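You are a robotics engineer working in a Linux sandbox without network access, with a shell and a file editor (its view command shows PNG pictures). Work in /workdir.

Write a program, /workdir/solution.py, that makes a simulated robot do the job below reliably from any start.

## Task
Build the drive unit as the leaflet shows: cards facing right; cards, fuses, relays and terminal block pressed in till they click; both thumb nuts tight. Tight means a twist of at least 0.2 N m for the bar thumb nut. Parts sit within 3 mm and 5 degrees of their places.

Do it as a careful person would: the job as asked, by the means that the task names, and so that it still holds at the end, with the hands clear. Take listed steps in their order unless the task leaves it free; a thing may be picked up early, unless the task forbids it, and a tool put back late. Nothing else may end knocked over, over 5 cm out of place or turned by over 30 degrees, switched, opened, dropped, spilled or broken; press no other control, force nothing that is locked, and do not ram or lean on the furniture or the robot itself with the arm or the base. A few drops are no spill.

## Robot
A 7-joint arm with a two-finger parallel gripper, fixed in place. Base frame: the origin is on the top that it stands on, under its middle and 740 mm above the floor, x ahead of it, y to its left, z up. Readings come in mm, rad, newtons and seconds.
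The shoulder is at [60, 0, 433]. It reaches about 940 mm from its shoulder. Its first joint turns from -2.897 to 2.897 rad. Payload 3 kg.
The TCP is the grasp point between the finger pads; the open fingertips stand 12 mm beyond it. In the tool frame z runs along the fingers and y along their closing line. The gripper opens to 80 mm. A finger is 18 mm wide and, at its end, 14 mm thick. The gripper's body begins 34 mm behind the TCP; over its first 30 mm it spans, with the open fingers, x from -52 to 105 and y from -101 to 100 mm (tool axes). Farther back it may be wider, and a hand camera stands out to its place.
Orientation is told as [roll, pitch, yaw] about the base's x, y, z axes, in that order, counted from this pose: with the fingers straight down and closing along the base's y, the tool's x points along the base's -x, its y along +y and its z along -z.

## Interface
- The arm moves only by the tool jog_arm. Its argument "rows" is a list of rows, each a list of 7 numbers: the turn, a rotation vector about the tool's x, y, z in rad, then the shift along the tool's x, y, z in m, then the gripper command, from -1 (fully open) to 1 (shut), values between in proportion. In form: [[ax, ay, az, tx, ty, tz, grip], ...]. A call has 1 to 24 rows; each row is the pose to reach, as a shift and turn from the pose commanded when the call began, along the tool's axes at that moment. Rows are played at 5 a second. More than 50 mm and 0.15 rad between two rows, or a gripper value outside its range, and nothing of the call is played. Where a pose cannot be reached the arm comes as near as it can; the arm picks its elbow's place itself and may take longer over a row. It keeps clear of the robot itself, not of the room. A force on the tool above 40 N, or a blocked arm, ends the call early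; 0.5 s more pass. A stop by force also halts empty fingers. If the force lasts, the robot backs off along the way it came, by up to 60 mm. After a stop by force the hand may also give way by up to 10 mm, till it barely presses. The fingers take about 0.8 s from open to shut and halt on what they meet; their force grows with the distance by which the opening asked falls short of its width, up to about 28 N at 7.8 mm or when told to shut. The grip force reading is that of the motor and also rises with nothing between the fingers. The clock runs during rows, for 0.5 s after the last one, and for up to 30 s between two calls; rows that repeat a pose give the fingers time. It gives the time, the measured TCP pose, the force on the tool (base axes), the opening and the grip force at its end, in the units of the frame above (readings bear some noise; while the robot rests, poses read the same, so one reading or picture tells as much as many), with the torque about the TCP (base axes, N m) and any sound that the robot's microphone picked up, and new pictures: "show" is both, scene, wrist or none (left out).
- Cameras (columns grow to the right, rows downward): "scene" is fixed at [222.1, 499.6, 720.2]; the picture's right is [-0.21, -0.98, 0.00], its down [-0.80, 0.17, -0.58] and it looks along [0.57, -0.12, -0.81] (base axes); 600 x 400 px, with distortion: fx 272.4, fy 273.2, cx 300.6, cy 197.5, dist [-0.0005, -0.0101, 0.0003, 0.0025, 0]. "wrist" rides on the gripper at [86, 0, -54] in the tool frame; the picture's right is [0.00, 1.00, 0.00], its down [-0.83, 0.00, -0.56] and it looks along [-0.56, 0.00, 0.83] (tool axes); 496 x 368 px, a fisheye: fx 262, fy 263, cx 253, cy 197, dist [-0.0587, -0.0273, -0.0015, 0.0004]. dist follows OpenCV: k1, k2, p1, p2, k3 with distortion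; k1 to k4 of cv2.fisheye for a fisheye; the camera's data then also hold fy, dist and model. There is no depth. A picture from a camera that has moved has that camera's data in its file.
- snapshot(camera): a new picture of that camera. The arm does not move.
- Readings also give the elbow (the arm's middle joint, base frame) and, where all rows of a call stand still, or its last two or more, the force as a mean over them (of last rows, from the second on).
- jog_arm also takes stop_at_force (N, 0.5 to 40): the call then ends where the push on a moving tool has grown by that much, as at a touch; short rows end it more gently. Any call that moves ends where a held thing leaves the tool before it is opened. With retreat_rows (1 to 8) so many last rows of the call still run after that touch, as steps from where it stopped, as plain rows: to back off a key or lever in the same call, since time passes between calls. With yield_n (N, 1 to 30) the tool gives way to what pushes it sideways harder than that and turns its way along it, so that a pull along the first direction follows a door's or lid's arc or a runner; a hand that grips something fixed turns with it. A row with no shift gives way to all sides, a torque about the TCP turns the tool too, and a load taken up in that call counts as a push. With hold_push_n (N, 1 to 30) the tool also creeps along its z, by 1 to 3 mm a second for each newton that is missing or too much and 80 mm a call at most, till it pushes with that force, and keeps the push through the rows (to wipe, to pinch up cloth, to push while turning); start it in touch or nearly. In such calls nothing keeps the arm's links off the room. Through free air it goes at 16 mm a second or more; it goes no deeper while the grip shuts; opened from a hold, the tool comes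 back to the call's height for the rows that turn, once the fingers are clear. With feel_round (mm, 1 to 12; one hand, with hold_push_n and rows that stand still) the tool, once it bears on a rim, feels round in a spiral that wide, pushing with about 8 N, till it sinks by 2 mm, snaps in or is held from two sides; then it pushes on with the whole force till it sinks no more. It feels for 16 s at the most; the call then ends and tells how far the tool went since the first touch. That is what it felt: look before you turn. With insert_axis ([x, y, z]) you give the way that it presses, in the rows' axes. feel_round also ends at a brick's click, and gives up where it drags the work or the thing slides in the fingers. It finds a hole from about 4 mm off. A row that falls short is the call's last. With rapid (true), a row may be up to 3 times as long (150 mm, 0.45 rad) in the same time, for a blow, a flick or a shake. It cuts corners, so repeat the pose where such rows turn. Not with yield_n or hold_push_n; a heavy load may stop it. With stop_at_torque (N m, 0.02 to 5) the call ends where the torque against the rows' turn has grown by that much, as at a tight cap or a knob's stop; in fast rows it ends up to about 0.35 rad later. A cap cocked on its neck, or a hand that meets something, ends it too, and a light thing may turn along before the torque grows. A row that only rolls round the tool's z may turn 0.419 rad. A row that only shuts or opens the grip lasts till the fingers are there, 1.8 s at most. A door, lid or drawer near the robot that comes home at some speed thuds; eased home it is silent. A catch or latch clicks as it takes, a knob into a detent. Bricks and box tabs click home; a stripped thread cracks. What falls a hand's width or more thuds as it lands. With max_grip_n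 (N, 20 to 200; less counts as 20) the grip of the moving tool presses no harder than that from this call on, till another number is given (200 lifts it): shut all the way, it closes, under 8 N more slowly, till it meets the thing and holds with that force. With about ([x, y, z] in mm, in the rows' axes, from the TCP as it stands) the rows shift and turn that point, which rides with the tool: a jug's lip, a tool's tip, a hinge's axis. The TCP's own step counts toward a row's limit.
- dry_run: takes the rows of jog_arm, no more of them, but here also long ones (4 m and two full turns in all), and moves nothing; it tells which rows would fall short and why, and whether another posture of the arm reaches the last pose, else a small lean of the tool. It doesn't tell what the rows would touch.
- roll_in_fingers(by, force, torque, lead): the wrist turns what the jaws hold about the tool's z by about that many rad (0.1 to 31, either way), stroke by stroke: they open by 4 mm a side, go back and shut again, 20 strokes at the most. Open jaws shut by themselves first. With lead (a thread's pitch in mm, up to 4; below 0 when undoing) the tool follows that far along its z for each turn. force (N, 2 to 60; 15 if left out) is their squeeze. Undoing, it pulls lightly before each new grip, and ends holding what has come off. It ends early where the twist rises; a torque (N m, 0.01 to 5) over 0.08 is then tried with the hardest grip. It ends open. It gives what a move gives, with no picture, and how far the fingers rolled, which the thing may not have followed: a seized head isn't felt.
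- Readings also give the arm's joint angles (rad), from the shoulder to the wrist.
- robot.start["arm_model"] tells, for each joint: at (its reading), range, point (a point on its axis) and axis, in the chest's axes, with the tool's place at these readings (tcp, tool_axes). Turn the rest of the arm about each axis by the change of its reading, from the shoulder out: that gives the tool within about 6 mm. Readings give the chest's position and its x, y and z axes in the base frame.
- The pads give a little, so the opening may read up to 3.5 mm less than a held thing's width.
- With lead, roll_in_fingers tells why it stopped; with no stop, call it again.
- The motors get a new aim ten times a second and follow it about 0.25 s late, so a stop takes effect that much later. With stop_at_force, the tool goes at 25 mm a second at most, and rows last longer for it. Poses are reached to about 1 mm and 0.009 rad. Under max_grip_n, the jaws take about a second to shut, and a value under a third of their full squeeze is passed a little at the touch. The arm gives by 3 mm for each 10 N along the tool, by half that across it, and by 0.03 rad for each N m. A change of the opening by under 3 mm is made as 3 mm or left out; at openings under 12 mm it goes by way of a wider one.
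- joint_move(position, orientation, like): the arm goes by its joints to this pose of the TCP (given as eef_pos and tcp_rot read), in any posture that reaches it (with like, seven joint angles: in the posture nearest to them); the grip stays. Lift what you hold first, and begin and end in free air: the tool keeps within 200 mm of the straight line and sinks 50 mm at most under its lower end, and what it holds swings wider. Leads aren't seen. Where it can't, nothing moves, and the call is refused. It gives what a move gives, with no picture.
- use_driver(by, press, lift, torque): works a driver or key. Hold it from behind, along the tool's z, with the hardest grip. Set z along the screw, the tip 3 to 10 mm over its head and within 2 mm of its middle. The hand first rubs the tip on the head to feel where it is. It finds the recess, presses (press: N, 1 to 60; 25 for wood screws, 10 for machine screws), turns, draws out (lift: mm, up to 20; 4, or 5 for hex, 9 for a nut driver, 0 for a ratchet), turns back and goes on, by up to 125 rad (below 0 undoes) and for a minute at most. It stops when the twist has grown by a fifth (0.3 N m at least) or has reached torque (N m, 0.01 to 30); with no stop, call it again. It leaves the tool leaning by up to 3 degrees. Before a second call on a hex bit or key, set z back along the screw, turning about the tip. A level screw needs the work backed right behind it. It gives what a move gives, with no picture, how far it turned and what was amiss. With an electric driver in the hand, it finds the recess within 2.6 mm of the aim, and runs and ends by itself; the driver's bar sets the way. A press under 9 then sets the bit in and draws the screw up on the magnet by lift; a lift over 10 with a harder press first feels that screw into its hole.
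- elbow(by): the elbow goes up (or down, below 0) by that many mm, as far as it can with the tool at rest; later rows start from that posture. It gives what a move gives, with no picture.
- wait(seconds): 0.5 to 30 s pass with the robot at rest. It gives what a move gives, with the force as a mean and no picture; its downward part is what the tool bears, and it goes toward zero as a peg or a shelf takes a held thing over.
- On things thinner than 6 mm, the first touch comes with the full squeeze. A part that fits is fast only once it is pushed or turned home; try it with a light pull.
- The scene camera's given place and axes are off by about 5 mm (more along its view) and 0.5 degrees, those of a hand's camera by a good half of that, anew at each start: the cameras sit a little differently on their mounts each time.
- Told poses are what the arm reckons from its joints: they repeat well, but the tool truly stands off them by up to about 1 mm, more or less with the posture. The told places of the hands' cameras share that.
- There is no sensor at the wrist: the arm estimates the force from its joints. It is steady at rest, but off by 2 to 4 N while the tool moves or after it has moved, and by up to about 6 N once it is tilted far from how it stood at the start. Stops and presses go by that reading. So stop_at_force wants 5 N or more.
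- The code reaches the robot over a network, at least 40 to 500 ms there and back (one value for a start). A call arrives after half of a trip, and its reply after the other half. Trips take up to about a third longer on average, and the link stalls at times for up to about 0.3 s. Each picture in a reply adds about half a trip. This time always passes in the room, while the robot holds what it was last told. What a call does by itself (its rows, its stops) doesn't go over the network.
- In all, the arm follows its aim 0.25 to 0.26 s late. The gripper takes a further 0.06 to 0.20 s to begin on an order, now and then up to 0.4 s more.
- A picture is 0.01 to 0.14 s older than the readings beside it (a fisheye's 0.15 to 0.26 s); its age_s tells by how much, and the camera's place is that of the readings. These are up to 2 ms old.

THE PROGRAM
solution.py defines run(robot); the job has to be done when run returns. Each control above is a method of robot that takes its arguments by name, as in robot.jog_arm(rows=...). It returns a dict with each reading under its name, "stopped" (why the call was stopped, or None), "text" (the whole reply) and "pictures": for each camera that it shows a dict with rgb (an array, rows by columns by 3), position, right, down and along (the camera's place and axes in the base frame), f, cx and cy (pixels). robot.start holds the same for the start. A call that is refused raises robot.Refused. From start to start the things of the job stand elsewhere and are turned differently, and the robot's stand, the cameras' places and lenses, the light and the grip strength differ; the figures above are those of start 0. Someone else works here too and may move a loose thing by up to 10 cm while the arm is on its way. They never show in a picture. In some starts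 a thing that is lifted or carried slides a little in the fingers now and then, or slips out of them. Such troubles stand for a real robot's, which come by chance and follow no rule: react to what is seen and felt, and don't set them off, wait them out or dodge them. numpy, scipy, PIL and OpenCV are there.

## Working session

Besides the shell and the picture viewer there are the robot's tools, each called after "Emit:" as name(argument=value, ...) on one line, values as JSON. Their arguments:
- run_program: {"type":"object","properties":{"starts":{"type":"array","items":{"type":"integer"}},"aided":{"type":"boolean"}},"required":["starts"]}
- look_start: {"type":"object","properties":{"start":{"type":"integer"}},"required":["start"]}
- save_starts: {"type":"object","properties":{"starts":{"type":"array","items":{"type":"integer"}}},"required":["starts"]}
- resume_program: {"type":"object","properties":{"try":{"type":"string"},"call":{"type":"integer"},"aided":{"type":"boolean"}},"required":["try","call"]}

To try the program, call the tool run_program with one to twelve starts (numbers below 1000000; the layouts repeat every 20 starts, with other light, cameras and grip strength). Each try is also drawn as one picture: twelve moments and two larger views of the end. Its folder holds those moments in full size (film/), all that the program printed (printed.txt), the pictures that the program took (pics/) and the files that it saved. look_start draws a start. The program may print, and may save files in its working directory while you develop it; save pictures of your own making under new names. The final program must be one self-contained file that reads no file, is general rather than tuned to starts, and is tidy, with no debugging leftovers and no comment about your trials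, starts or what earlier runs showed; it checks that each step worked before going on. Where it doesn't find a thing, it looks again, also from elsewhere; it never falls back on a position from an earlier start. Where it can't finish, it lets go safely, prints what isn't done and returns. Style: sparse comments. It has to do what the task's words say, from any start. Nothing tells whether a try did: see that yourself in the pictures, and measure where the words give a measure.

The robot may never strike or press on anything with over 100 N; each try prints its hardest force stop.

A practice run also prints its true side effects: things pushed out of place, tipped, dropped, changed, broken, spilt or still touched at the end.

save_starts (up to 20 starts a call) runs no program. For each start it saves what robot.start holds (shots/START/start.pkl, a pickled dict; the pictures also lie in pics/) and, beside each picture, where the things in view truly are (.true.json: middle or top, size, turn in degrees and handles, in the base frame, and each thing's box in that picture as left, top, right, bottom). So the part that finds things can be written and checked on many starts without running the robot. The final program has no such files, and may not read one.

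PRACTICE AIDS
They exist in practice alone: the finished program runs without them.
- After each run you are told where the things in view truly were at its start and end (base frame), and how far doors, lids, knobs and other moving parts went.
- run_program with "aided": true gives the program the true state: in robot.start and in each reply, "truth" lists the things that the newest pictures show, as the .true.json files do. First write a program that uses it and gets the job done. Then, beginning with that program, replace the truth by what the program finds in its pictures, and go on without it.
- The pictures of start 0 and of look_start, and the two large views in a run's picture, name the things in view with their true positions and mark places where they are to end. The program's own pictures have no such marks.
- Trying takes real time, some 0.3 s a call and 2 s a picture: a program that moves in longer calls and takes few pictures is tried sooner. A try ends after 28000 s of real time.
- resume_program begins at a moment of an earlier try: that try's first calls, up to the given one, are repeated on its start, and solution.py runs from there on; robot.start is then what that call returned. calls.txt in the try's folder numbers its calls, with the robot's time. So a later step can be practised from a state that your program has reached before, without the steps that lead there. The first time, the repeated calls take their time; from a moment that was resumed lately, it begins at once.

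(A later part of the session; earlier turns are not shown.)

```bash
cd /workdir/dev; cat core.py model.py
```

```text
import contextlib
import functools
import itertools
from dataclasses import dataclass

import cv2
import numpy as np
from scipy import sparse
from scipy.linalg import block_diag
from scipy.sparse.linalg import splu
from scipy.spatial.transform import Rotation


# ---------------------------------------------------------------- geometry (mm, rad)

def frame(p=(0, 0, 0), turn=(0, 0, 0)):
    T = np.eye(4)
    T[:3, :3] = Rotation.from_rotvec(turn).as_matrix()
    T[:3, 3] = p
    return T


def at(x=0, y=0, z=0, yaw=0):
    return frame((x, y, z), (0, 0, yaw))


def moved(twist):
    return frame(twist[:3], twist[3:])


def twist_of(T):
    return np.r_[T[:3, 3], Rotation.from_matrix(T[:3, :3]).as_rotvec()]


def apply(T, P):
    return np.asarray(P) @ T[:3, :3].T + T[:3, 3]


def adjoint(T):
    """Carries a twist in the frame T over to the frame that T is given in."""
    R = T[:3, :3]
    return np.block([[R, np.cross(np.eye(3), T[:3, 3]) @ R], [0 * R, R]])


def raised(T, dz):
    return at(z=dz) @ T


inv = np.linalg.inv
DOWN = frame(turn=(0, np.pi, 0))


class Solid:
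    """A box, or a cylinder along `axis`, with holes through it."""

    def __init__(self, x, y, z, paint=None, holes=(), axis=None):
        self.lo, self.hi = np.array([x, y, z], np.float32).T
        self.axis, self.holes, self.paint = axis, holes, paint
        ticks = [np.linspace(a, b, 2 + int((b - a) / 25)) for a, b in zip(self.lo, self.hi)]
        self.hull = np.stack(np.meshgrid(*ticks), -1).reshape(-1, 3)

    def crossing(self, eye, ray):
        """Distances at which rays enter and leave, and the faces there."""
        spans = []
        for k in range(3) if self.axis is None else [self.axis]:
            a, b = (self.lo[k] - eye[k]) / ray[k], (self.hi[k] - eye[k]) / ray[k]
            spans.append((np.minimum(a, b), np.maximum(a, b)))
        if self.axis is not None:
            i, j = (k for k in range(3) if k != self.axis)
            off, radius = eye - (self.lo + self.hi) / 2, (self.hi[i] - self.lo[i]) / 2
            a, b = ray[i] ** 2 + ray[j] ** 2, off[i] * ray[i] + off[j] * ray[j]
            root = b * b - a * (off[i] ** 2 + off[j] ** 2 - radius ** 2)
            root = np.sign(root) * np.sqrt(abs(root))
            spans.append(((-b - root) / a, (root - b) / a))
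        enter = functools.reduce(np.maximum, (s[0] for s in spans))
        leave = functools.reduce(np.minimum, (s[1] for s in spans))
        face_in = sum((s[0] == enter) * np.int16(k) for k, s in enumerate(spans) if k)
        face_out = sum((s[1] == leave) * np.int16(k) for k, s in enumerate(spans) if k)
        return enter, leave, face_in, face_out

    def hit(self, eye, ray):
        enter, leave, face, _ = self.crossing(eye, ray)
        for hole in self.holes:
            start, end, _, wall = hole.crossing(eye, ray)
            inside = (start <= enter + .01) & (enter < end)
            enter, face = np.where(inside, end + .01, enter), np.where(inside, wall + 3, face)
        return np.where((enter < leave) & (enter > 0), enter, np.inf), face


def span(middle, size):
    return middle - size / 2, middle + size / 2


def block(x, y, sx, sy, z, paint=None, holes=()):
    return Solid(span(x, sx), span(y, sy), z, paint, holes)


def disc(x, y, diameter, z, paint=None, holes=()):
    return Solid(span(x, diameter), span(y, diameter), z, paint, holes, axis=2)


def pocket(x, y, sx, sy, wall, z, paint):
    return block(x, y, sx + 2 * wall, sy + 2 * wall, z, paint, [block(x, y, sx, sy, z)])


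# ---------------------------------------------------------------- cameras

class Lens:
    def __init__(self, picture):
        self.f = np.array([picture['f'], picture.get('fy', picture['f'])])
        self.c = np.array([picture['cx'], picture['cy']])
        self.k = np.r_[picture.get('dist', ()), np.zeros(5)]
        self.fisheye = picture.get('model') == 'fisheye'
        self.shape = picture['rgb'].shape[:2]

    def bend(self, angle):
        s, k = angle * angle, self.k
        return 1 + s * (k[0] + s * (k[1] + s * (k[2] + s * k[3])))

    def project(self, P):
        xy, z, k = P[..., :2], P[..., 2:], self.k
        r = np.linalg.norm(xy, axis=-1, keepdims=True) + 1e-9
        if self.fisheye:
            angle = np.arctan2(r, z)
            flat = xy / r * angle * self.bend(np.minimum(angle, 1.3))
        else:
            xy = xy / np.maximum(z, r / 2.5)
            s = (xy * xy).sum(-1, keepdims=True)
            flat = xy * (1 + s * (k[0] + s * (k[1] + s * k[4])) + 2 * xy @ k[[3, 2], None]) + s * k[[3, 2]]
        return flat * self.f + self.c

    def rays(self, uv):
        flat = (uv - self.c) / self.f
        r = np.linalg.norm(flat, axis=-1, keepdims=True) + 1e-9
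        angle = r
        for _ in range(12):
            angle = r / self.bend(np.minimum(angle, 1.3))
        return np.concatenate([flat / r * np.sin(angle), np.cos(angle)], -1)

    @functools.lru_cache(None)
    def grid(self, scale):
        """Four rays for each pixel of the picture shrunk by `scale`, on a turned grid."""
        v, u = np.mgrid[:self.shape[0] // scale * 2, :self.shape[1] // scale * 2]
        uv = np.stack([u + v % 2 / 2 - .25, v - u % 2 / 2 + .25], -1)
        rays = self.rays((uv + .5) * scale / 2 - .5)
        return np.ascontiguousarray(np.moveaxis(rays, -1, 0), np.float32)


def render(lens, bodies, scale, window):
    """Range and face number along each ray; bodies are (solids, pose in the camera's frame)."""
    rays = lens.grid(scale)[:, window[1] * 2:window[3] * 2, window[0] * 2:window[2] * 2]
    depth = np.full(rays.shape[1:], 1e4, np.float32)
    label = np.zeros(rays.shape[1:], np.int32)
    number = 0
    for solids, pose in bodies:
        eye, back = inv(pose)[:3, 3].astype(np.float32), pose[:3, :3].T.astype(np.float32)
        for solid in solids:
            number += 1
            uv = (lens.project(apply(pose, solid.hull)) / scale - window[:2]) * 2
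            u0, v0 = np.maximum(uv.min(0) - 6, 0).astype(int)
            u1, v1 = np.minimum(uv.max(0) + 8, depth.shape[::-1]).astype(int)
            if u1 <= u0 or v1 <= v0:
                continue
            part = np.s_[v0:v1, u0:u1]
            with np.errstate(all='ignore'):
                far, face = solid.hit(eye, np.tensordot(back, rays[:, v0:v1, u0:u1], 1))
            nearer = far < depth[part]
            np.copyto(depth[part], far, where=nearer)
            np.copyto(label[part], face + 8 * number, where=nearer)
    return depth, label, rays


def compare(lens, rgb, bodies, motion, scale=1, window=None, blur=1.):
    """Normal equations of a step that makes the bodies' faces explain the picture better.

    Each face takes whatever smooth colour fits best, so only the outlines count.
    motion(points, solid numbers) tells how points move with each unknown.
    """
    height, width = (n // scale for n in lens.shape)
    window = np.clip((0, 0, *lens.shape[::-1]) if window is None else window, 0, lens.shape[::-1] * 2)
    window = (window // scale).astype(int)
    image = cv2.GaussianBlur(rgb.astype(np.float32), (0, 0), .55 * scale)
    image = cv2.resize(image[:height * scale, :width * scale], (width, height), interpolation=cv2.INTER_AREA)
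    image = image[window[1]:window[3], window[0]:window[2]]
    depth, label, rays = render(lens, bodies, scale, window)
    shape = image.shape[:2]

    paints = [None] + [solid.paint for solids, _ in bodies for solid in solids]
    masked = np.array([paint == 'mask' for paint in paints])[label // 8]
    masked |= rays[2] < np.cos(1.02)
    masked = cv2.dilate(masked.astype(np.uint8), np.ones((9, 9), np.uint8), borderValue=1) > 0

    edges = []
    for axis in (0, 1):
        v, u = np.nonzero(np.diff(label, axis=1 - axis))
        first, second = (v, u), (v + axis, u + 1 - axis)
        gap = depth[first] - depth[second]
        front = np.where(abs(gap) < 1.5 * scale, label[first] > label[second], gap < 0)
        v, u = np.where(front, first, second)
        edges.append(np.c_[(first[1] + second[1]) / 4 - .25, (first[0] + second[0]) / 4 - .25,
                           np.full(len(v), axis), label[first], label[second], label[v, u] // 8 - 1,
                           (rays[:, v, u] * depth[v, u]).T][~masked[v, u]])
    edges = np.vstack(edges)
    flow = motion(edges[:, 6:], edges[:, 5].astype(int))
    live = flow.any((1, 2))
    edges, flow = edges[live], flow[live]
    unknowns = flow.shape[2]
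    if len(edges) < 12:
        return np.zeros((unknowns, unknowns)), np.zeros(unknowns)
    points, along = edges[:, 6:], edges[:, 2].astype(int)
    here = lens.project(points)
    slope = np.stack([(lens.project(points + e * .01) - here)[np.arange(len(here)), along] for e in np.eye(3)], 1)
    flow = np.einsum('ni,nik->nk', slope / .01 / scale, flow)

    near = np.zeros(shape, np.uint8)
    near[np.rint(edges[:, 1]).astype(int), np.rint(edges[:, 0]).astype(int)] = 1
    near = cv2.dilate(near, cv2.getStructuringElement(cv2.MORPH_ELLIPSE, (7, 7)))
    v, u = np.nonzero(near & ~masked[::2, ::2])
    count = len(v)
    row = np.full(shape, -1)
    row[v, u] = np.arange(count)

    taps = np.arange(-4, 6)
    bell = np.exp(-.5 * ((taps - .5) / 2 / blur) ** 2)
    bell = np.outer(bell, bell).ravel() / bell.sum() ** 2
    faces, dense = np.unique(label, return_inverse=True)
    dense = np.pad(dense.reshape(label.shape), 5, 'edge').astype(np.int32)
    offsets = (taps[:, None] * dense.shape[1] + taps).ravel()
    seen = dense.ravel()[((2 * v + 5) * dense.shape[1] + 2 * u + 5)[:, None] + offsets]
    cover = sparse.csr_matrix((np.tile(bell, count), seen.ravel(), np.arange(count + 1) * len(bell)))
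    cover = (cover @ sparse.identity(cover.shape[1], format='csr')).tocoo()

    def basis(face, u, v):
        """Columns and weights of a face's colour: a constant plus a coarse bilinear field."""
        u, v = np.maximum(u, 0) / 14, np.maximum(v, 0) / 14
        keys, weights = [face * 4096 + 4095], [np.ones(len(face))]
        for i, j in ((0, 0), (0, 1), (1, 0), (1, 1)):
            keys.append(face * 4096 + (u.astype(int) + i) * 64 + v.astype(int) + j)
            weights.append(abs(1 - i - u % 1) * abs(1 - j - v % 1))
        return np.array(keys), np.array(weights)

    keys, weights = basis(cover.col.astype(int), u[cover.row], v[cover.row])
    columns, column = np.unique(keys, return_inverse=True)
    A = sparse.csr_matrix(((weights * cover.data).ravel(), (np.tile(cover.row, 5), column.ravel())))
    ridge = sparse.diags(np.where(columns % 4096 == 4095, .01, .3))
    colours = image[v, u].astype(float)
    colours -= colours.mean(0)
    trust = np.ones(count)
    for _ in range(2):
        At = A.T.multiply(trust).tocsr()
        solver = splu((At @ A + ridge).tocsc(), 'MMD_AT_PLUS_A', 0, options={'SymmetricMode': True})
        paint = solver.solve(At @ colours)
        misfit = colours - A @ paint
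        local = np.zeros(shape, np.float32)
        local[v, u] = (misfit ** 2).mean(1)
        local = (cv2.blur(local, (5, 5)) / (cv2.blur((row >= 0).astype(np.float32), (5, 5)) + 1e-6))[v, u]
        usual = np.median(local) + 4
        used, trust = trust, 2 * usual / (usual + local)

    def colour_of(side):
        keys, weights = basis(np.searchsorted(faces, side), edges[:, 0], edges[:, 1])
        found = np.minimum(np.searchsorted(columns, keys), len(columns) - 1)
        return np.einsum('kn,knc->nc', weights * (columns[found] == keys), paint[found])

    contrast = np.clip(colour_of(edges[:, 3]) - colour_of(edges[:, 4]), -255, 255)
    du, dv = (a.ravel() for a in np.mgrid[-2:3, -2:3])
    pu, pv = np.rint(edges[:, :1]).astype(int) + du, np.rint(edges[:, 1:2]).astype(int) + dv
    rows = np.pad(row, 3, constant_values=-1)[pv + 3, pu + 3]
    weight = np.exp(-((pu - edges[:, :1]) ** 2 + (pv - edges[:, 1:2]) ** 2) / 2 / blur ** 2) / (4 * np.pi * blur ** 2)
    spread = sparse.csc_matrix(((weight * (rows >= 0)).ravel(), np.maximum(rows, 0).ravel(),
                                np.arange(len(edges) + 1) * 25), (count, len(edges)))
    H, g = 0, 0
    for channel in range(3):
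        J = spread @ (flow * contrast[:, channel, None])
        J -= A @ solver.solve(At @ J)
        H = H + J.T @ (J * used[:, None])
        g = g + J.T @ (misfit[:, channel] * used)
    compare.last = (u + window[0], v + window[1], misfit, usual, edges[:, :2] + window[:2])
    return H / usual / 60, g / usual / 60


def rigid(pose, points):
    """How points (camera frame) of a body move with the twist of the body in its own frame."""
    R = pose[:3, :3]
    arm = points - pose[:3, 3]
    return np.concatenate([np.broadcast_to(R, (len(points), 3, 3)),
                           np.stack([np.cross(R[:, k], arm) for k in range(3)], 2)], 2)


# ---------------------------------------------------------------- the kit

FLOOR = 8.0
DECK = 18.6
SLOTS = [-105 + 27 * k for k in range(6)]
STUDS = [(-133, 18), (58, 18)]
HOLDERS = [(-315, 58), (-263, 58), (-315, -57), (-211, 58), (-263, -57), (-211, -57)]
SIDES = (-1, 1)


def board_solids():
    solids = [block(0, -12, 699, 299, (0, FLOOR), 'board')]
    solids += [block(x, -124, 8.8, 28.8, (FLOOR, 16), 'grey') for x in (-60, 60)]
    for x in (200, 265):
        solids += [block(x, -107, 43.6, 8, (FLOOR, 15.8), 'grey')]
        solids += [block(x + 16 * i, -107 + 6.35 * j, 4.9, 3.5, (FLOOR, 20.6), 'grey') for i in SIDES for j in SIDES]
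    return solids + [block(x + 3.35 * i, y, 4.1, 52, (FLOOR, 21.7), 'grey') for x, y in HOLDERS for i in SIDES]


def chassis_solids():
    solids = [block(0, 0, 295.7, 155.5, (11.6, 15.6), 'steel'), block(0, 0, 287.8, 149.8, (15.6, DECK), 'deck')]
    solids += [block(-37.5, 18 + 39 * j, 159, 3.3, (DECK, 63.8), 'steel') for j in SIDES]
    ends = [-115.7] + [x + 1.25 * i for x in SLOTS for i in SIDES] + [40.7]
    solids += [Solid(ends[k:k + 2], span(18 + 32.7 * j, 5.7), (DECK, 61.6), 'beige')
               for k in range(0, 14, 2) for j in SIDES]
    solids += [block(x + 2.9 * i, 18, 3.1, 52, (DECK, 25.8), 'black') for x in SLOTS for i in SIDES]
    for x, y in STUDS:
        solids += [disc(x, y, 12.1, (DECK, 92), 'steel'), disc(x, y, 5.4, (92, 110.5), 'steel')]
    solids += [pocket(x, -56, 23, 29.4, 2.7, (DECK, 25.4), 'black') for x in (12, 56)]
    solids += [pocket(110, -56, 38, 15.9, 2.7, (DECK, 27.6), 'green'),
               pocket(130, 30, 17.7, 52.7, 2.5, (DECK, 34.6), 'steel'),
               disc(92, 40, 39.3, (DECK, 32.2), 'beige', [disc(92, 40, 31.2, (DECK, 32.2))])]
    for x in (-105, -45):
        solids += [block(x, -56, 40.2, 8, (DECK, 22.2), 'black')]
        solids += [block(x + 21.35 * i, -56, 2.5, 8, (DECK, 28.6), 'black') for i in SIDES]
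        solids += [block(x + 15 * i, -56 + 6.95 * j, 5.9, 2.9, (DECK, 28.9), 'brass') for i in SIDES for j in SIDES]
    return solids


def card_solids(face, handle, chips):
    return [block(0, 0, 2, 70, (0, 58), face), block(0, 0, 2.2, 44, (.2, 6), 'brass'), *chips,
            block(0, 0, 11.6, 39.8, (58, 71.7), handle)]


@dataclass(eq=False)
class Kind:
    """A sort of part, standing on its origin.

    It is held at height `grip`, the fingertips `bite` beyond that, across one of `jaws` (yaw in degrees, width).
    `entry` is how far it travels from meeting its socket to being home.
    """
    name: str
    solids: list
    grip: float
    bite: float
    jaws: list
    entry: float
    clicks: bool = False
    rest: str = 'floor'
    rolls: tuple = (0,)
    round_about: int = None


ALL_ROUND = range(0, 180, 30)
FUSE = Kind('fuse', [Solid((-9.7, 9.7), (-4.9, 4.9), (.1, 9.9), 'beige', axis=0)]
            + [Solid(span(14.3 * i, 9.2), (-4.9, 4.9), (.1, 9.9), 'steel', axis=0) for i in SIDES],
            5, 5, [(0, 10)], 5, True, 'cradle', (0, -8, 8, -14, 14), 0)
RELAY = Kind('relay', [block(0, 0, 21.7, 27.8, (0, 5.3), 'black'), block(0, 0, 21.3, 27.2, (5.3, 35.4), 'orange')],
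             31, 7, [(90, 22), (0, 28)], 7, True)
TERMINAL = Kind('terminal block', [block(0, 0, 35.8, 13.7, (0, 23.6), 'green')]
                + [disc(x, 0, 4.8, (23.6, 23.8), 'steel') for x in (-12, -4, 4, 12)],
                19, 7, [(0, 14), (90, 36)], 9, True)
CAPACITOR = Kind('capacitor', [disc(0, 0, 29.7, (0, 46.2), 'blue'), disc(0, 0, 23.2, (46.2, 47.9), 'steel')],
                 40, 8, [(yaw, 30) for yaw in ALL_ROUND], 14, round_about=2)
FAN = Kind('fan', [block(0, 0, 14.7, 49.7, (0, 49.6), 'black')], 43, 8, [(0, 50), (90, 15)], 16)
PROCESSOR = Kind('processor card', card_solids('blue', 'red', []), 69.5, 6.5, [(0, 40)], 43.5, True, 'holder')
AXIS = Kind('axis card', card_solids('card', 'black', [Solid((1, 4.4), (-18.8, 18.8), (17.5, 45.7), 'steel')]
            + [Solid((4.4, 12.1), span(5.16 * k - 18.05, 1.5), (17.5, 45.7), 'steel') for k in range(8)]
            + [Solid((1, 2.8), span(25 * j, 5.8), (19, 36), 'black') for j in SIDES]), 69.5, 6.5, [(0, 40)], 43.5, True, 'holder')
BAR = Kind('clamp bar', [block(0, 0, 212.7, 21.7, (0, 7.7), 'yellow', [disc(95.5 * i, 0, 7.3, (0, 7.7)) for i in SIDES])],
           4, 2.5, [(0, 22)], 19, False, 'blocks', (0, -2, 2))
NUT = Kind('thumb nut', [disc(0, 0, 16.9, (0, 5.5), 'brass'), disc(0, 0, 25.3, (5.5, 15.7), 'brass', [disc(0, 0, 6.4, (5.5, 15.7))])],
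           11, 4.5, [(yaw, 26) for yaw in ALL_ROUND], 11, round_about=2)

# The leaflet's order: what, where the kit board holds it, and where it goes on the chassis.
LEAFLET = [(FUSE, at(200, -107, 16), at(-105, -56, 23.6)),
           (FUSE, at(265, -107, 16), at(-45, -56, 23.6)),
           (RELAY, at(195, -47, FLOOR), at(12, -56, DECK)),
           (RELAY, at(255, -47, FLOOR), at(56, -56, DECK)),
           (TERMINAL, at(215, 18, FLOOR), at(110, -56, DECK)),
           (CAPACITOR, at(205, 88, FLOOR), at(92, 40, DECK)),
           (FAN, at(280, 88, FLOOR), at(130, 30, DECK)),
           *[(AXIS if k else PROCESSOR, frame((*HOLDERS[k], FLOOR), (0, .04, 0)), at(SLOTS[k], 18, DECK))
             for k in range(6)],
           (BAR, at(0, -124, 16), at(-37.5, 18, 92)),
           (NUT, at(315, -47, FLOOR), at(*STUDS[0], 100)),
           (NUT, at(315, 18, FLOOR), at(*STUDS[1], 100))]


# The leaflet leans back on its stand somewhere behind the board.
BEHIND_BOARD = [Solid((-260, 260), (156 + z / 2, 420), (0, z + 10)) for z in range(0, 270, 10)]


class Thing:
    """Solids that move as one; `local` is their pose on whatever carries them."""

    def __init__(self, name, solids, carrier, local):
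        self.name, self.solids, self.carrier, self.local = name, solids, carrier, local
        self.hull = np.vstack([solid.hull for solid in solids])

    @property
    def pose(self):
        return self.carrier.pose @ self.local if self.carrier else self.local

    @pose.setter
    def pose(self, pose):
        self.local = inv(self.carrier.pose) @ pose if self.carrier else pose

    def hand_to(self, carrier):
        self.carrier, self.local = carrier, inv(carrier.pose) @ self.pose

    def lineage(self):
        return [self] + (self.carrier.lineage() if isinstance(self.carrier, Thing) else [])

    def distance(self, pose):
        """How far any of its points is from where it would be at that pose."""
        return np.linalg.norm(apply(self.pose, self.hull) - apply(pose, self.hull), axis=1).max()


class Part(Thing):
    def __init__(self, kind, board, home, seat):
        super().__init__(kind.name, kind.solids, board, home)
        self.kind, self.home, self.seat = kind, home, seat
```

```bash
cd /workdir/dev; cat eyes.py arm.py plan.py
```

```text
# ---------------------------------------------------------------- seeing

def hand_mask(opening):
    half = opening / 2
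    return ([Solid((-11, 11), sorted((j * (half - 1), j * (half + 19))), (-12, 14), 'mask') for j in SIDES]
            + [Solid((-13, 13), sorted((j * (half + 1), j * (half + 29))), (-40, -4), 'mask') for j in SIDES]
            + [Solid((-30, 24), (-104, 104), (-60, -33), 'mask')])


class View:
    """A picture, the true pose of its camera, and the hand as it stands in it."""

    def __init__(self, picture, lens, mount=np.eye(4), hand=None):
        self.rgb, self.lens, self.hand = picture['rgb'], lens, hand
        self.camera = frame(picture['position'])
        self.camera[:3, :3] = Rotation.from_matrix(np.c_[picture['right'], picture['down'], picture['along']]).as_matrix()
        self.camera = self.camera @ mount

    def bodies(self, things):
        return [(thing.solids, inv(self.camera) @ thing.pose) for thing in things + [self.hand] if thing]

    def window(self, things, border):
        points = np.vstack([apply(inv(self.camera) @ thing.pose, thing.hull) for thing in things])
        uv = self.lens.project(points)
        return np.r_[uv.min(0) - border, uv.max(0) + border]


class Doubt:
    """A thing is expected at its present pose, within `spread` (mm, rad) along `axes`; level ones by default."""

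    def __init__(self, thing, spread, axes=None):
        self.thing, self.expected = thing, thing.local
        A = adjoint(inv(frame(thing.pose[:3, 3]) if axes is None else axes) @ thing.pose)
        self.information = A.T @ np.diag(np.array(spread, float) ** -2) @ A
        if isinstance(thing, Part) and thing.kind.round_about is not None:
            self.information[3 + thing.kind.round_about, 3 + thing.kind.round_about] += 1e7

    @property
    def shift(self):
        return twist_of(inv(self.expected) @ self.thing.local)


def fit(view, things, doubts, scales):
    """Moves the doubted things, coarse to fine, till they match the picture; returns the information gained."""
    free = [doubt.thing for doubt in doubts]
    prior = block_diag(*(doubt.information for doubt in doubts))
    movers = [next((t for t in thing.lineage() if t in free), None) for thing in things + [view.hand] if thing for _ in thing.solids]
    movers = np.array([[mover is thing for mover in movers] for thing in free])

    def motion(points, numbers):
        return np.concatenate([rigid(inv(view.camera) @ thing.pose, points) * moves[numbers, None, None]
                               for thing, moves in zip(free, movers)], 2)

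    for scale in scales:
        for _ in range(7):
            H, g = compare(view.lens, view.rgb, view.bodies(things), motion, scale, view.window(free, 10 * scale))
            step = np.linalg.solve(H + prior, g - prior @ np.concatenate([doubt.shift for doubt in doubts]))
            before = [thing.pose for thing in free]
            for thing, pose, twist in zip(free, before, step.reshape(-1, 6)):
                thing.pose = pose @ moved(twist)
            if max(thing.distance(pose) for thing, pose in zip(free, before)) < .12 * scale ** 1.5:
                break
    return H


# log(red / green), log(blue / green), and log brightness against the kit board's
PAINTS = {'board': (-.15, .05, 0), 'wood': (.2, -.33, 0), 'steel': (-.03, -.02, -.4), 'grey': (-.06, .03, -1.2),
          'black': (-.03, 0, -1.5), 'beige': (.03, -.13, 0), 'brass': (.2, -.9, -.5), 'yellow': (.18, -1.3, -.1),
          'orange': (.57, -.75, -.5), 'deck': (-.43, -.29, -1), 'green': (-.77, -.5, -.7), 'card': (-.7, -.45, -1.3),
          'blue': (-.35, .52, -1.2), 'red': (1.24, -.14, -1), 'mask': (0, 0, 0)}
PAINT_NUMBER = {name: k for k, name in enumerate(PAINTS)}


def surface(things, paints=PAINTS, count=240):
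    """Points, normals and paints spread over what shows of things, in the first one's frame."""
    random = np.random.default_rng(0)
    placed = [(solid, inv(things[0].pose) @ thing.pose) for thing in things for solid in thing.solids]
    rows = []
    for solid, pose in placed:
        size = solid.hi - solid.lo
        faces = size.prod() / size
        axis = random.choice(3, 200, p=faces / faces.sum())
        normal = np.eye(3)[axis] * random.choice(SIDES, (200, 1))
        unit = np.where(normal != 0, normal, random.uniform(-1, 1, (200, 3)))
        if solid.axis is not None:
            across = np.arange(3) != solid.axis
            unit[:, across] *= (abs(unit[:, across]).max(1) / np.linalg.norm(unit[:, across], axis=1))[:, None]
            normal = np.where((axis == solid.axis)[:, None], normal, unit * across)
        rows.append(np.c_[apply(pose, solid.lo + size * (unit + 1) / 2), normal @ pose[:3, :3].T,
                          np.full((200, 2), (PAINT_NUMBER[solid.paint], faces.sum()))])
    rows = np.vstack(rows)
    for (solid, pose), reach in itertools.product(placed, (.5, 5)):
        probe = apply(inv(pose), rows[:, :3] + reach * rows[:, 3:6])
        rows = rows[~((probe > solid.lo) & (probe < solid.hi)).all(1)]
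    paint = rows[:, 6].astype(int)
    share = rows[:, 7] / np.bincount(paint, rows[:, 7])[paint] ** .7 * np.isin(paint, [PAINT_NUMBER[p] for p in paints])
    chosen = random.choice(len(rows), count, p=share / share.sum())
    return rows[chosen, :3], rows[chosen, 3:6], paint[chosen]


class Evidence:
    """For each paint and pixel: how much better that paint explains it than the known things do."""

    def __init__(self, view, known):
        self.view = view
        height, width = (n // 2 for n in view.lens.shape)
        bodies = view.bodies(known)
        depth, label, rays = render(view.lens, bodies, 4, np.array([0, 0, width // 2, height // 2]))
        paints = [PAINT_NUMBER['wood']] + [PAINT_NUMBER[solid.paint] for solids, _ in bodies for solid in solids]
        expected = np.array(paints)[label // 8]
        self.depth = np.where((expected == PAINT_NUMBER['mask']) | (rays[2] < np.cos(1.02)), 0, depth)

        log = np.log(cv2.resize(view.rgb, (width, height), interpolation=cv2.INTER_AREA).astype(np.float32) + 12)
        colour = np.dstack([log[..., 0] - log[..., 1], log[..., 2] - log[..., 1], log.mean(2)])
        board = (expected == PAINT_NUMBER['board']) & (self.depth > 0)
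        measured = board.sum() > 1000
        colour -= np.median(colour[board], 0) - PAINTS['board'] if measured else (0, 0, 4.9)
        match = []
        for *tint, brightness in PAINTS.values():
            spread = (.05 if measured else .09) + .13 * np.hypot(*tint)
            strength = np.clip(colour[..., :2] @ tint / (np.dot(tint, tint) + 1e-6), .6, 1.25)
            miss = ((colour[..., :2] - strength[..., None] * tint) ** 2).sum(2) / spread ** 2
            match.append(np.maximum(-miss / 2 - 2 * (colour[..., 2] - brightness) ** 2 - 2 * np.log(spread), 0))
        match = np.array(match, np.float32)
        rival = match[PAINT_NUMBER['wood']]
        for number in np.unique(expected):
            rival = np.maximum(rival, match[number] * cv2.dilate(np.uint8(expected == number), np.ones((3, 3))))
        self.gain = np.clip(match - np.maximum(rival, 1), -2, 2)

    def weigh(self, poses, points, normals, paints):
        """For each pose: the gain summed over its visible surface, and the amount of that surface."""
        poses = (inv(self.view.camera) @ poses).astype(np.float32)
        turn = poses[:, :3, :3].transpose(0, 2, 1)
        seen = points.astype(np.float32) @ turn + poses[:, None, :3, 3]
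        far = np.linalg.norm(seen, axis=2)
        u, v = np.moveaxis(self.view.lens.project(seen) / 2 + .25, 2, 0).astype(int)
        inside = (u >= 0) & (v >= 0) & (u < self.depth.shape[1]) & (v < self.depth.shape[0])
        u, v = u * inside, v * inside
        facing = np.maximum(-(seen * (normals.astype(np.float32) @ turn)).sum(2) / far, 0)
        facing *= inside & (far < self.depth[v, u] + 4)
        return (facing * self.gain[paints, v, u]).sum(1), facing.sum(1)


def search(evidence, cloud, poses, jitter, settle=lambda poses: (poses, 0)):
    """The pose that the evidence favours, bred from many rough ones, and how well it fits (up to 2)."""
    random = np.random.default_rng(len(poses))
    for generation in range(12):
        poses, handicap = settle(poses)
        sample = [a[:80] for a in cloud] if generation < 2 else cloud
        gain, shown = sum(np.array(e.weigh(poses, *sample)) for e in evidence)
        order = np.argsort(handicap * len(sample[0]) * len(evidence) - gain)
        best, quality = poses[order[0]], gain[order[0]] / max(shown[order[0]], 5)
        kept = poses[order[:max(30, 400 >> generation)]]
        poses = np.repeat(kept, 1600 // len(kept) if generation < 3 else 20, 0)
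        twist = random.normal(size=(len(poses), 6)) * jitter * .8 ** generation * random.random((len(poses), 1))
        poses[:, :3, :3] = Rotation.from_rotvec(twist[:, 3:]).as_matrix() @ poses[:, :3, :3]
        poses[:, :3, 3] += twist[:, :3]
        poses = np.concatenate([kept, poses])
    return best, quality


def scatter(middle, radius, count, stances=(np.eye(3),)):
    """Poses strewn round a point, turned any way about the vertical."""
    random = np.random.default_rng(count)
    poses = np.tile(np.eye(4), (count, 1, 1))
    yaw = Rotation.from_rotvec(np.outer(random.uniform(-np.pi, np.pi, count), (0, 0, 1))).as_matrix()
    poses[:, :3, :3] = yaw @ np.array(stances)[random.integers(len(stances), size=count)]
    poses[:, :3, 3] = middle + random.uniform(-radius, radius, (count, 3)) * (1, 1, 0)
    return poses


# ---------------------------------------------------------------- the arm

class Trouble(Exception):
    """A step did not go as planned; looking and trying again may mend it."""


def unfolded(pose):
    """A tool pose as position, lean from straight down, and yaw within the last joint's range."""
    axis = np.cross((0, 0, -1), pose[:3, 2])
    lean = axis * np.arccos(np.clip(-pose[2, 2], -1, 1)) / (np.linalg.norm(axis) + 1e-12)
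    level = frame(turn=-lean) @ pose @ DOWN
    middle = np.arctan2(pose[1, 3], pose[0, 3] - 60) + np.pi / 4
    return np.r_[pose[:3, 3], lean, middle + (np.arctan2(level[1, 0], level[0, 0]) - middle + np.pi) % (2 * np.pi) - np.pi]


def folded(values):
    return frame(values[:3], values[3:6]) @ at(yaw=values[6]) @ DOWN


def between(start, goal, step, turn):
    a, b = unfolded(start), unfolded(goal)
    count = int(max(np.linalg.norm((b - a)[:3]) / step, np.linalg.norm((b - a)[3:6]) / turn + abs(b - a)[6] / turn))
    return [folded(values) for values in np.linspace(a, b, count + 2)]


class Arm:
    def __init__(self, robot):
        self.robot, self.reply = robot, robot.start
        self.opening = self.reply['grip_width']
        self.clicked = False
        model = self.reply['arm_model']
        chest = np.array(self.reply['chest position'])
        self.zero = np.array(model['at'])
        self.low, self.high = np.array(model['range']).T
        self.low[3:5], self.high[4] = (.7, -1.3), 1.3  # elbow not stretched, wrist not turned over
        self.axes = np.array(model['axis']) / np.linalg.norm(model['axis'], axis=1, keepdims=True)
        self.pivots = model['point'] + chest
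        self.tool = frame(model['tcp'] + chest, Rotation.from_matrix(np.transpose(model['tool_axes'])).as_rotvec())

    @property
    def pose(self):
        return frame(self.reply['eef_pos'], Rotation.from_euler('xyz', self.reply['tcp_rot']).as_rotvec()) @ DOWN

    @property
    def push(self):
        return self.reply['ft_force'][2]

    @property
    def width(self):
        return self.reply['grip_width']

    def call(self, control, **arguments):
        self.reply = getattr(self.robot, control)(**arguments)
        self.clicked |= 'snap' in self.reply['text'] or 'click' in self.reply['text']
        stopped = self.reply['stopped'] or ''
        if 'left the tool' in stopped:
            raise Trouble('it slipped out of the fingers')
        if 'passed its limit' in stopped or 'blocked' in stopped:
            raise Trouble('the hand met something')
        return self.reply

    def forward(self, joints):
        """Tool poses and Jacobians (lengths in units of 300 mm) for rows of joint angles."""
        T, axes, pivots = np.tile(np.eye(4), (len(joints), 1, 1)), [], []
        for axis, pivot, angles in zip(self.axes, self.pivots, (joints - self.zero).T):
            axes.append(T[:, :3, :3] @ axis)
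            pivots.append(T[:, :3, :3] @ pivot + T[:, :3, 3])
            turn = np.tile(np.eye(4), (len(joints), 1, 1))
            turn[:, :3, :3] = Rotation.from_rotvec(np.outer(angles, axis)).as_matrix()
            turn[:, :3, 3] = pivot - turn[:, :3, :3] @ pivot
            T = T @ turn
        T = T @ self.tool
        return T, np.concatenate([np.cross(axes, T[:, :3, 3] - pivots) / 300, axes], 2).transpose(1, 2, 0)

    def postures(self, goals):
        """Elbow-up joint angles for the goals, and how far they stay from a limit (below 0: out of reach)."""
        goals = np.array(goals)
        joints = np.tile((0, .3, 0, 2, 0, .8, 0), (len(goals), 1))
        joints[:, 0] = np.arctan2(goals[:, 1, 3], goals[:, 0, 3] - 60)
        joints[:, 6] = joints[:, 0] - [unfolded(goal)[6] for goal in goals]
        for k in range(30):
            T, J = self.forward(joints)
            miss = np.c_[(goals[:, :3, 3] - T[:, :3, 3]) / 300,
                         Rotation.from_matrix(goals[:, :3, :3] @ T[:, :3, :3].transpose(0, 2, 1)).as_rotvec()]
            ease = (joints * (0, 0, -.4, 0, -.1, 0, 0))[..., None] * (k < 24)
            Jt = J.transpose(0, 2, 1)
            step = (ease + Jt @ np.linalg.solve(J @ Jt + 1e-3 * np.eye(6), miss[..., None] - J @ ease))[..., 0]
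            joints = np.clip(joints + step / np.maximum(1, abs(step).max(1, keepdims=True) / .4), self.low, self.high)
        margin = np.minimum(joints - self.low, self.high - joints).min(1)
        return joints, np.where(np.linalg.norm(miss, axis=1) < .003, margin, -1)

    def rows(self, poses):
        twists = [twist_of(inv(self.pose) @ pose) for pose in poses]
        return [[*twist[3:].tolist(), *(twist[:3] / 1000).tolist(), 1 - self.opening / 40] for twist in twists]

    def can_follow(self, way):
        way = [way[k] for k in np.unique(np.linspace(0, len(way) - 1, 24).round().astype(int))]
        return 'every row is in reach' in self.robot.dry_run(rows=self.rows(way))['text']

    def follow(self, way, step=40, **options):
        """Goes through the poses; False if a touch ended the move first."""
        way = [pose for a, b in zip([self.pose] + way, way) for pose in between(a, b, step, .125)[1:]]
        for k in range(0, len(way), 24):
            reply = self.call('jog_arm', rows=self.rows(way[k:k + 24]), **options)
            if 'out of reach' in reply['text']:
                raise Trouble('a pose was out of reach')
            if reply['stopped']:
                return False
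        return True

    def gently(self, goal, force=11):
        if not self.follow([goal], 10, stop_at_force=force):
            raise Trouble('the hand touched something')

    def shift(self, vector):
        self.follow([frame(vector) @ self.pose])

    def toward(self, goal):
        """A share of the way to the goal: the joints stick, and a full correction overshoots."""
        return self.pose @ moved(.35 * twist_of(inv(self.pose) @ goal))

    def settle(self, goal, tolerance, points=np.zeros((1, 3))):
        """Corrects till these points of the tool frame are where the goal puts them."""
        for _ in range(5):
            miss = abs(apply(goal, points) - apply(self.pose, points)).max(0)
            if (miss < (tolerance, tolerance, .9)).all():
                break
            self.follow([goal if miss.max() > 1.8 else self.toward(goal)])

    def stay(self, **options):
        return self.call('jog_arm', rows=self.rows([self.pose]), **options)

    def jaws(self, opening):
        if opening != self.opening:
            self.opening = float(np.clip(opening, 0, 80))
            self.stay()

    def straighten(self):
        """Brings a strayed elbow back; for use in free air."""
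        (joints,), (margin,) = self.postures([self.pose])
        if margin > 0 and abs(joints - self.reply['joint angles']).max() > .35:
            with contextlib.suppress(self.robot.Refused):
                self.call('joint_move', position=self.reply['eef_pos'], orientation=self.reply['tcp_rot'], like=joints.tolist())


# ---------------------------------------------------------------- room for the hand

class Relief:
    """The heights of things seen from above, in cells of 1 mm along the kit board's axes."""
    GAPS = (1, 2, 4, 7, 12)

    def __init__(self, board, things):
        self.to_cells = at(560, 380) @ inv(board.pose)
        self.heights = np.zeros((800, 1120), np.float32)
        shapes = [apply(self.to_cells @ thing.pose, solid.hull) for thing in things for solid in thing.solids]
        for points in sorted(shapes, key=lambda points: points[:, 2].max()):
            outline = cv2.convexHull(np.rint(points[:, :2] * 8).astype(np.int32))
            cv2.fillConvexPoly(self.heights, outline, float(points[:, 2].max()), shift=3)

    def widened(self):
        return [cv2.dilate(self.heights, np.ones((2 * gap - 1,) * 2)) for gap in self.GAPS]

    def cells(self, points):
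        x, y, z = np.moveaxis(apply(self.to_cells, points), -1, 0)
        return (np.clip(y + .5, 0, 799).astype(int), np.clip(x + .5, 0, 1119).astype(int)), z

    def room(self, tool, opening):
        """The gap that the hand keeps when it comes down to this pose; negative if it hits something."""
        points = hand_points(round(opening))
        cells, z = self.cells(apply(tool, points))
        tips = points[:, 2] > -6
        if (z[tips] < self.widened[0][cells][tips] + 1.5).any():
            return -1
        clear = [gap for gap, heights in zip(self.GAPS, self.widened) if (tips | (z > heights[cells] + gap)).all()]
        return max(clear, default=-1)

    def route(self, start, goal, points):
        """Tool poses that take the points up, over whatever stands or may have been put between, and down."""
        way = between(start, goal, 24, .12)
        heights = []
        for pose in way:
            cells, z = self.cells(apply(pose, points))
            heights.append(pose[2, 3] + max((np.maximum(self.widened[-1][cells], 58) + 12 - z).max(), 0))
        count = np.arange(len(way))
        heights = (heights - 18 * abs(count - count[:, None])).max(1)
        heights = np.minimum(np.maximum.accumulate(heights), np.maximum.accumulate(heights[::-1])[::-1])
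        return [raised(pose, height - pose[2, 3]) for pose, height in zip(way, heights)] + [goal]


def shell(x, y, z):
    """Points all over a box that may taper: x and y hold its bounds at the two ends in z."""
    sizes = [np.ptp(x), np.ptp(y), np.ptp(z)]
    unit = np.stack(np.meshgrid(*(np.linspace(0, 1, int(size / 4) + 2) for size in sizes)), -1).reshape(-1, 3)
    a, b, c = unit[((unit == 0) | (unit == 1)).any(1)].T

    def blend(ends, share):
        return ends[0] + (ends[1] - ends[0]) * share

    return np.c_[blend([blend(end, a) for end in x], c), blend([blend(end, b) for end in y], c), blend(z, c)]


@functools.lru_cache(None)
def hand_points(opening):
    half = opening / 2
    finger = np.vstack([shell([(-9, 9), (-10.5, 10.5)], [(half, half + 14), (half, half + 27)], (12, -20)),
                        shell([(-10.5, 10.5)] * 2, [(half, half + 27)] * 2, (-20, -34))])
    return np.vstack([finger, finger * (1, -1, 1),
                      shell([(-16, 16), (-19, 19)], [(-96, 96), (-101, 101)], (-34, -39)),
                      shell([(-19, 19), (-24, 24)], [(-101, 101)] * 2, (-39, -62)),
                      shell([(-24, 24), (-32, 32)], [(-101, 101)] * 2, (-62, -100)),
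                      shell([(-52, -24)] * 2, [(-17, 17)] * 2, (-44, -80)),
                      shell([(72, 105)] * 2, [(-24, 24)] * 2, (-47, -80)),
                      shell([(24, 72)] * 2, [(-14, 14)] * 2, (-66, -80)),
                      shell([(-45, 45)] * 2, [(-45, 45)] * 2, (-100, -200))])


@dataclass(eq=False)
class Grasp:
    pose: np.ndarray
    width: float
    cost: float


@functools.lru_cache(None)
def grasps(kind):
    """Ways to hold a part, as tool poses in its frame."""
    pitches = [side * pitch for pitch in (5, 10, 15, 22, 30, 36, 41, 46, 55, 65, 78, 90) for side in SIDES] + [0]
    found = []
    for (rank, (yaw, width)), back, pitch, roll in itertools.product(enumerate(kind.jaws), (0, 180), pitches, kind.rolls):
        turn = Rotation.from_euler('ZXY', (yaw + back, roll, pitch), degrees=True).as_rotvec()
        for short in (0, 1.5, 3):
            pose = frame((0, 0, kind.grip), turn) @ DOWN @ at(z=kind.bite - short - 12)
            points = apply(pose, hand_points(width + 6))
            if not any(((points > solid.lo - 2) & (points < solid.hi + 2)).all(1).any()
                       for solid in kind.solids if solid.axis is None):
                found.append(Grasp(pose, width, (abs(pitch) + abs(roll)) / 12 + short + rank * (len(kind.jaws) == 2)))
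    return found
```

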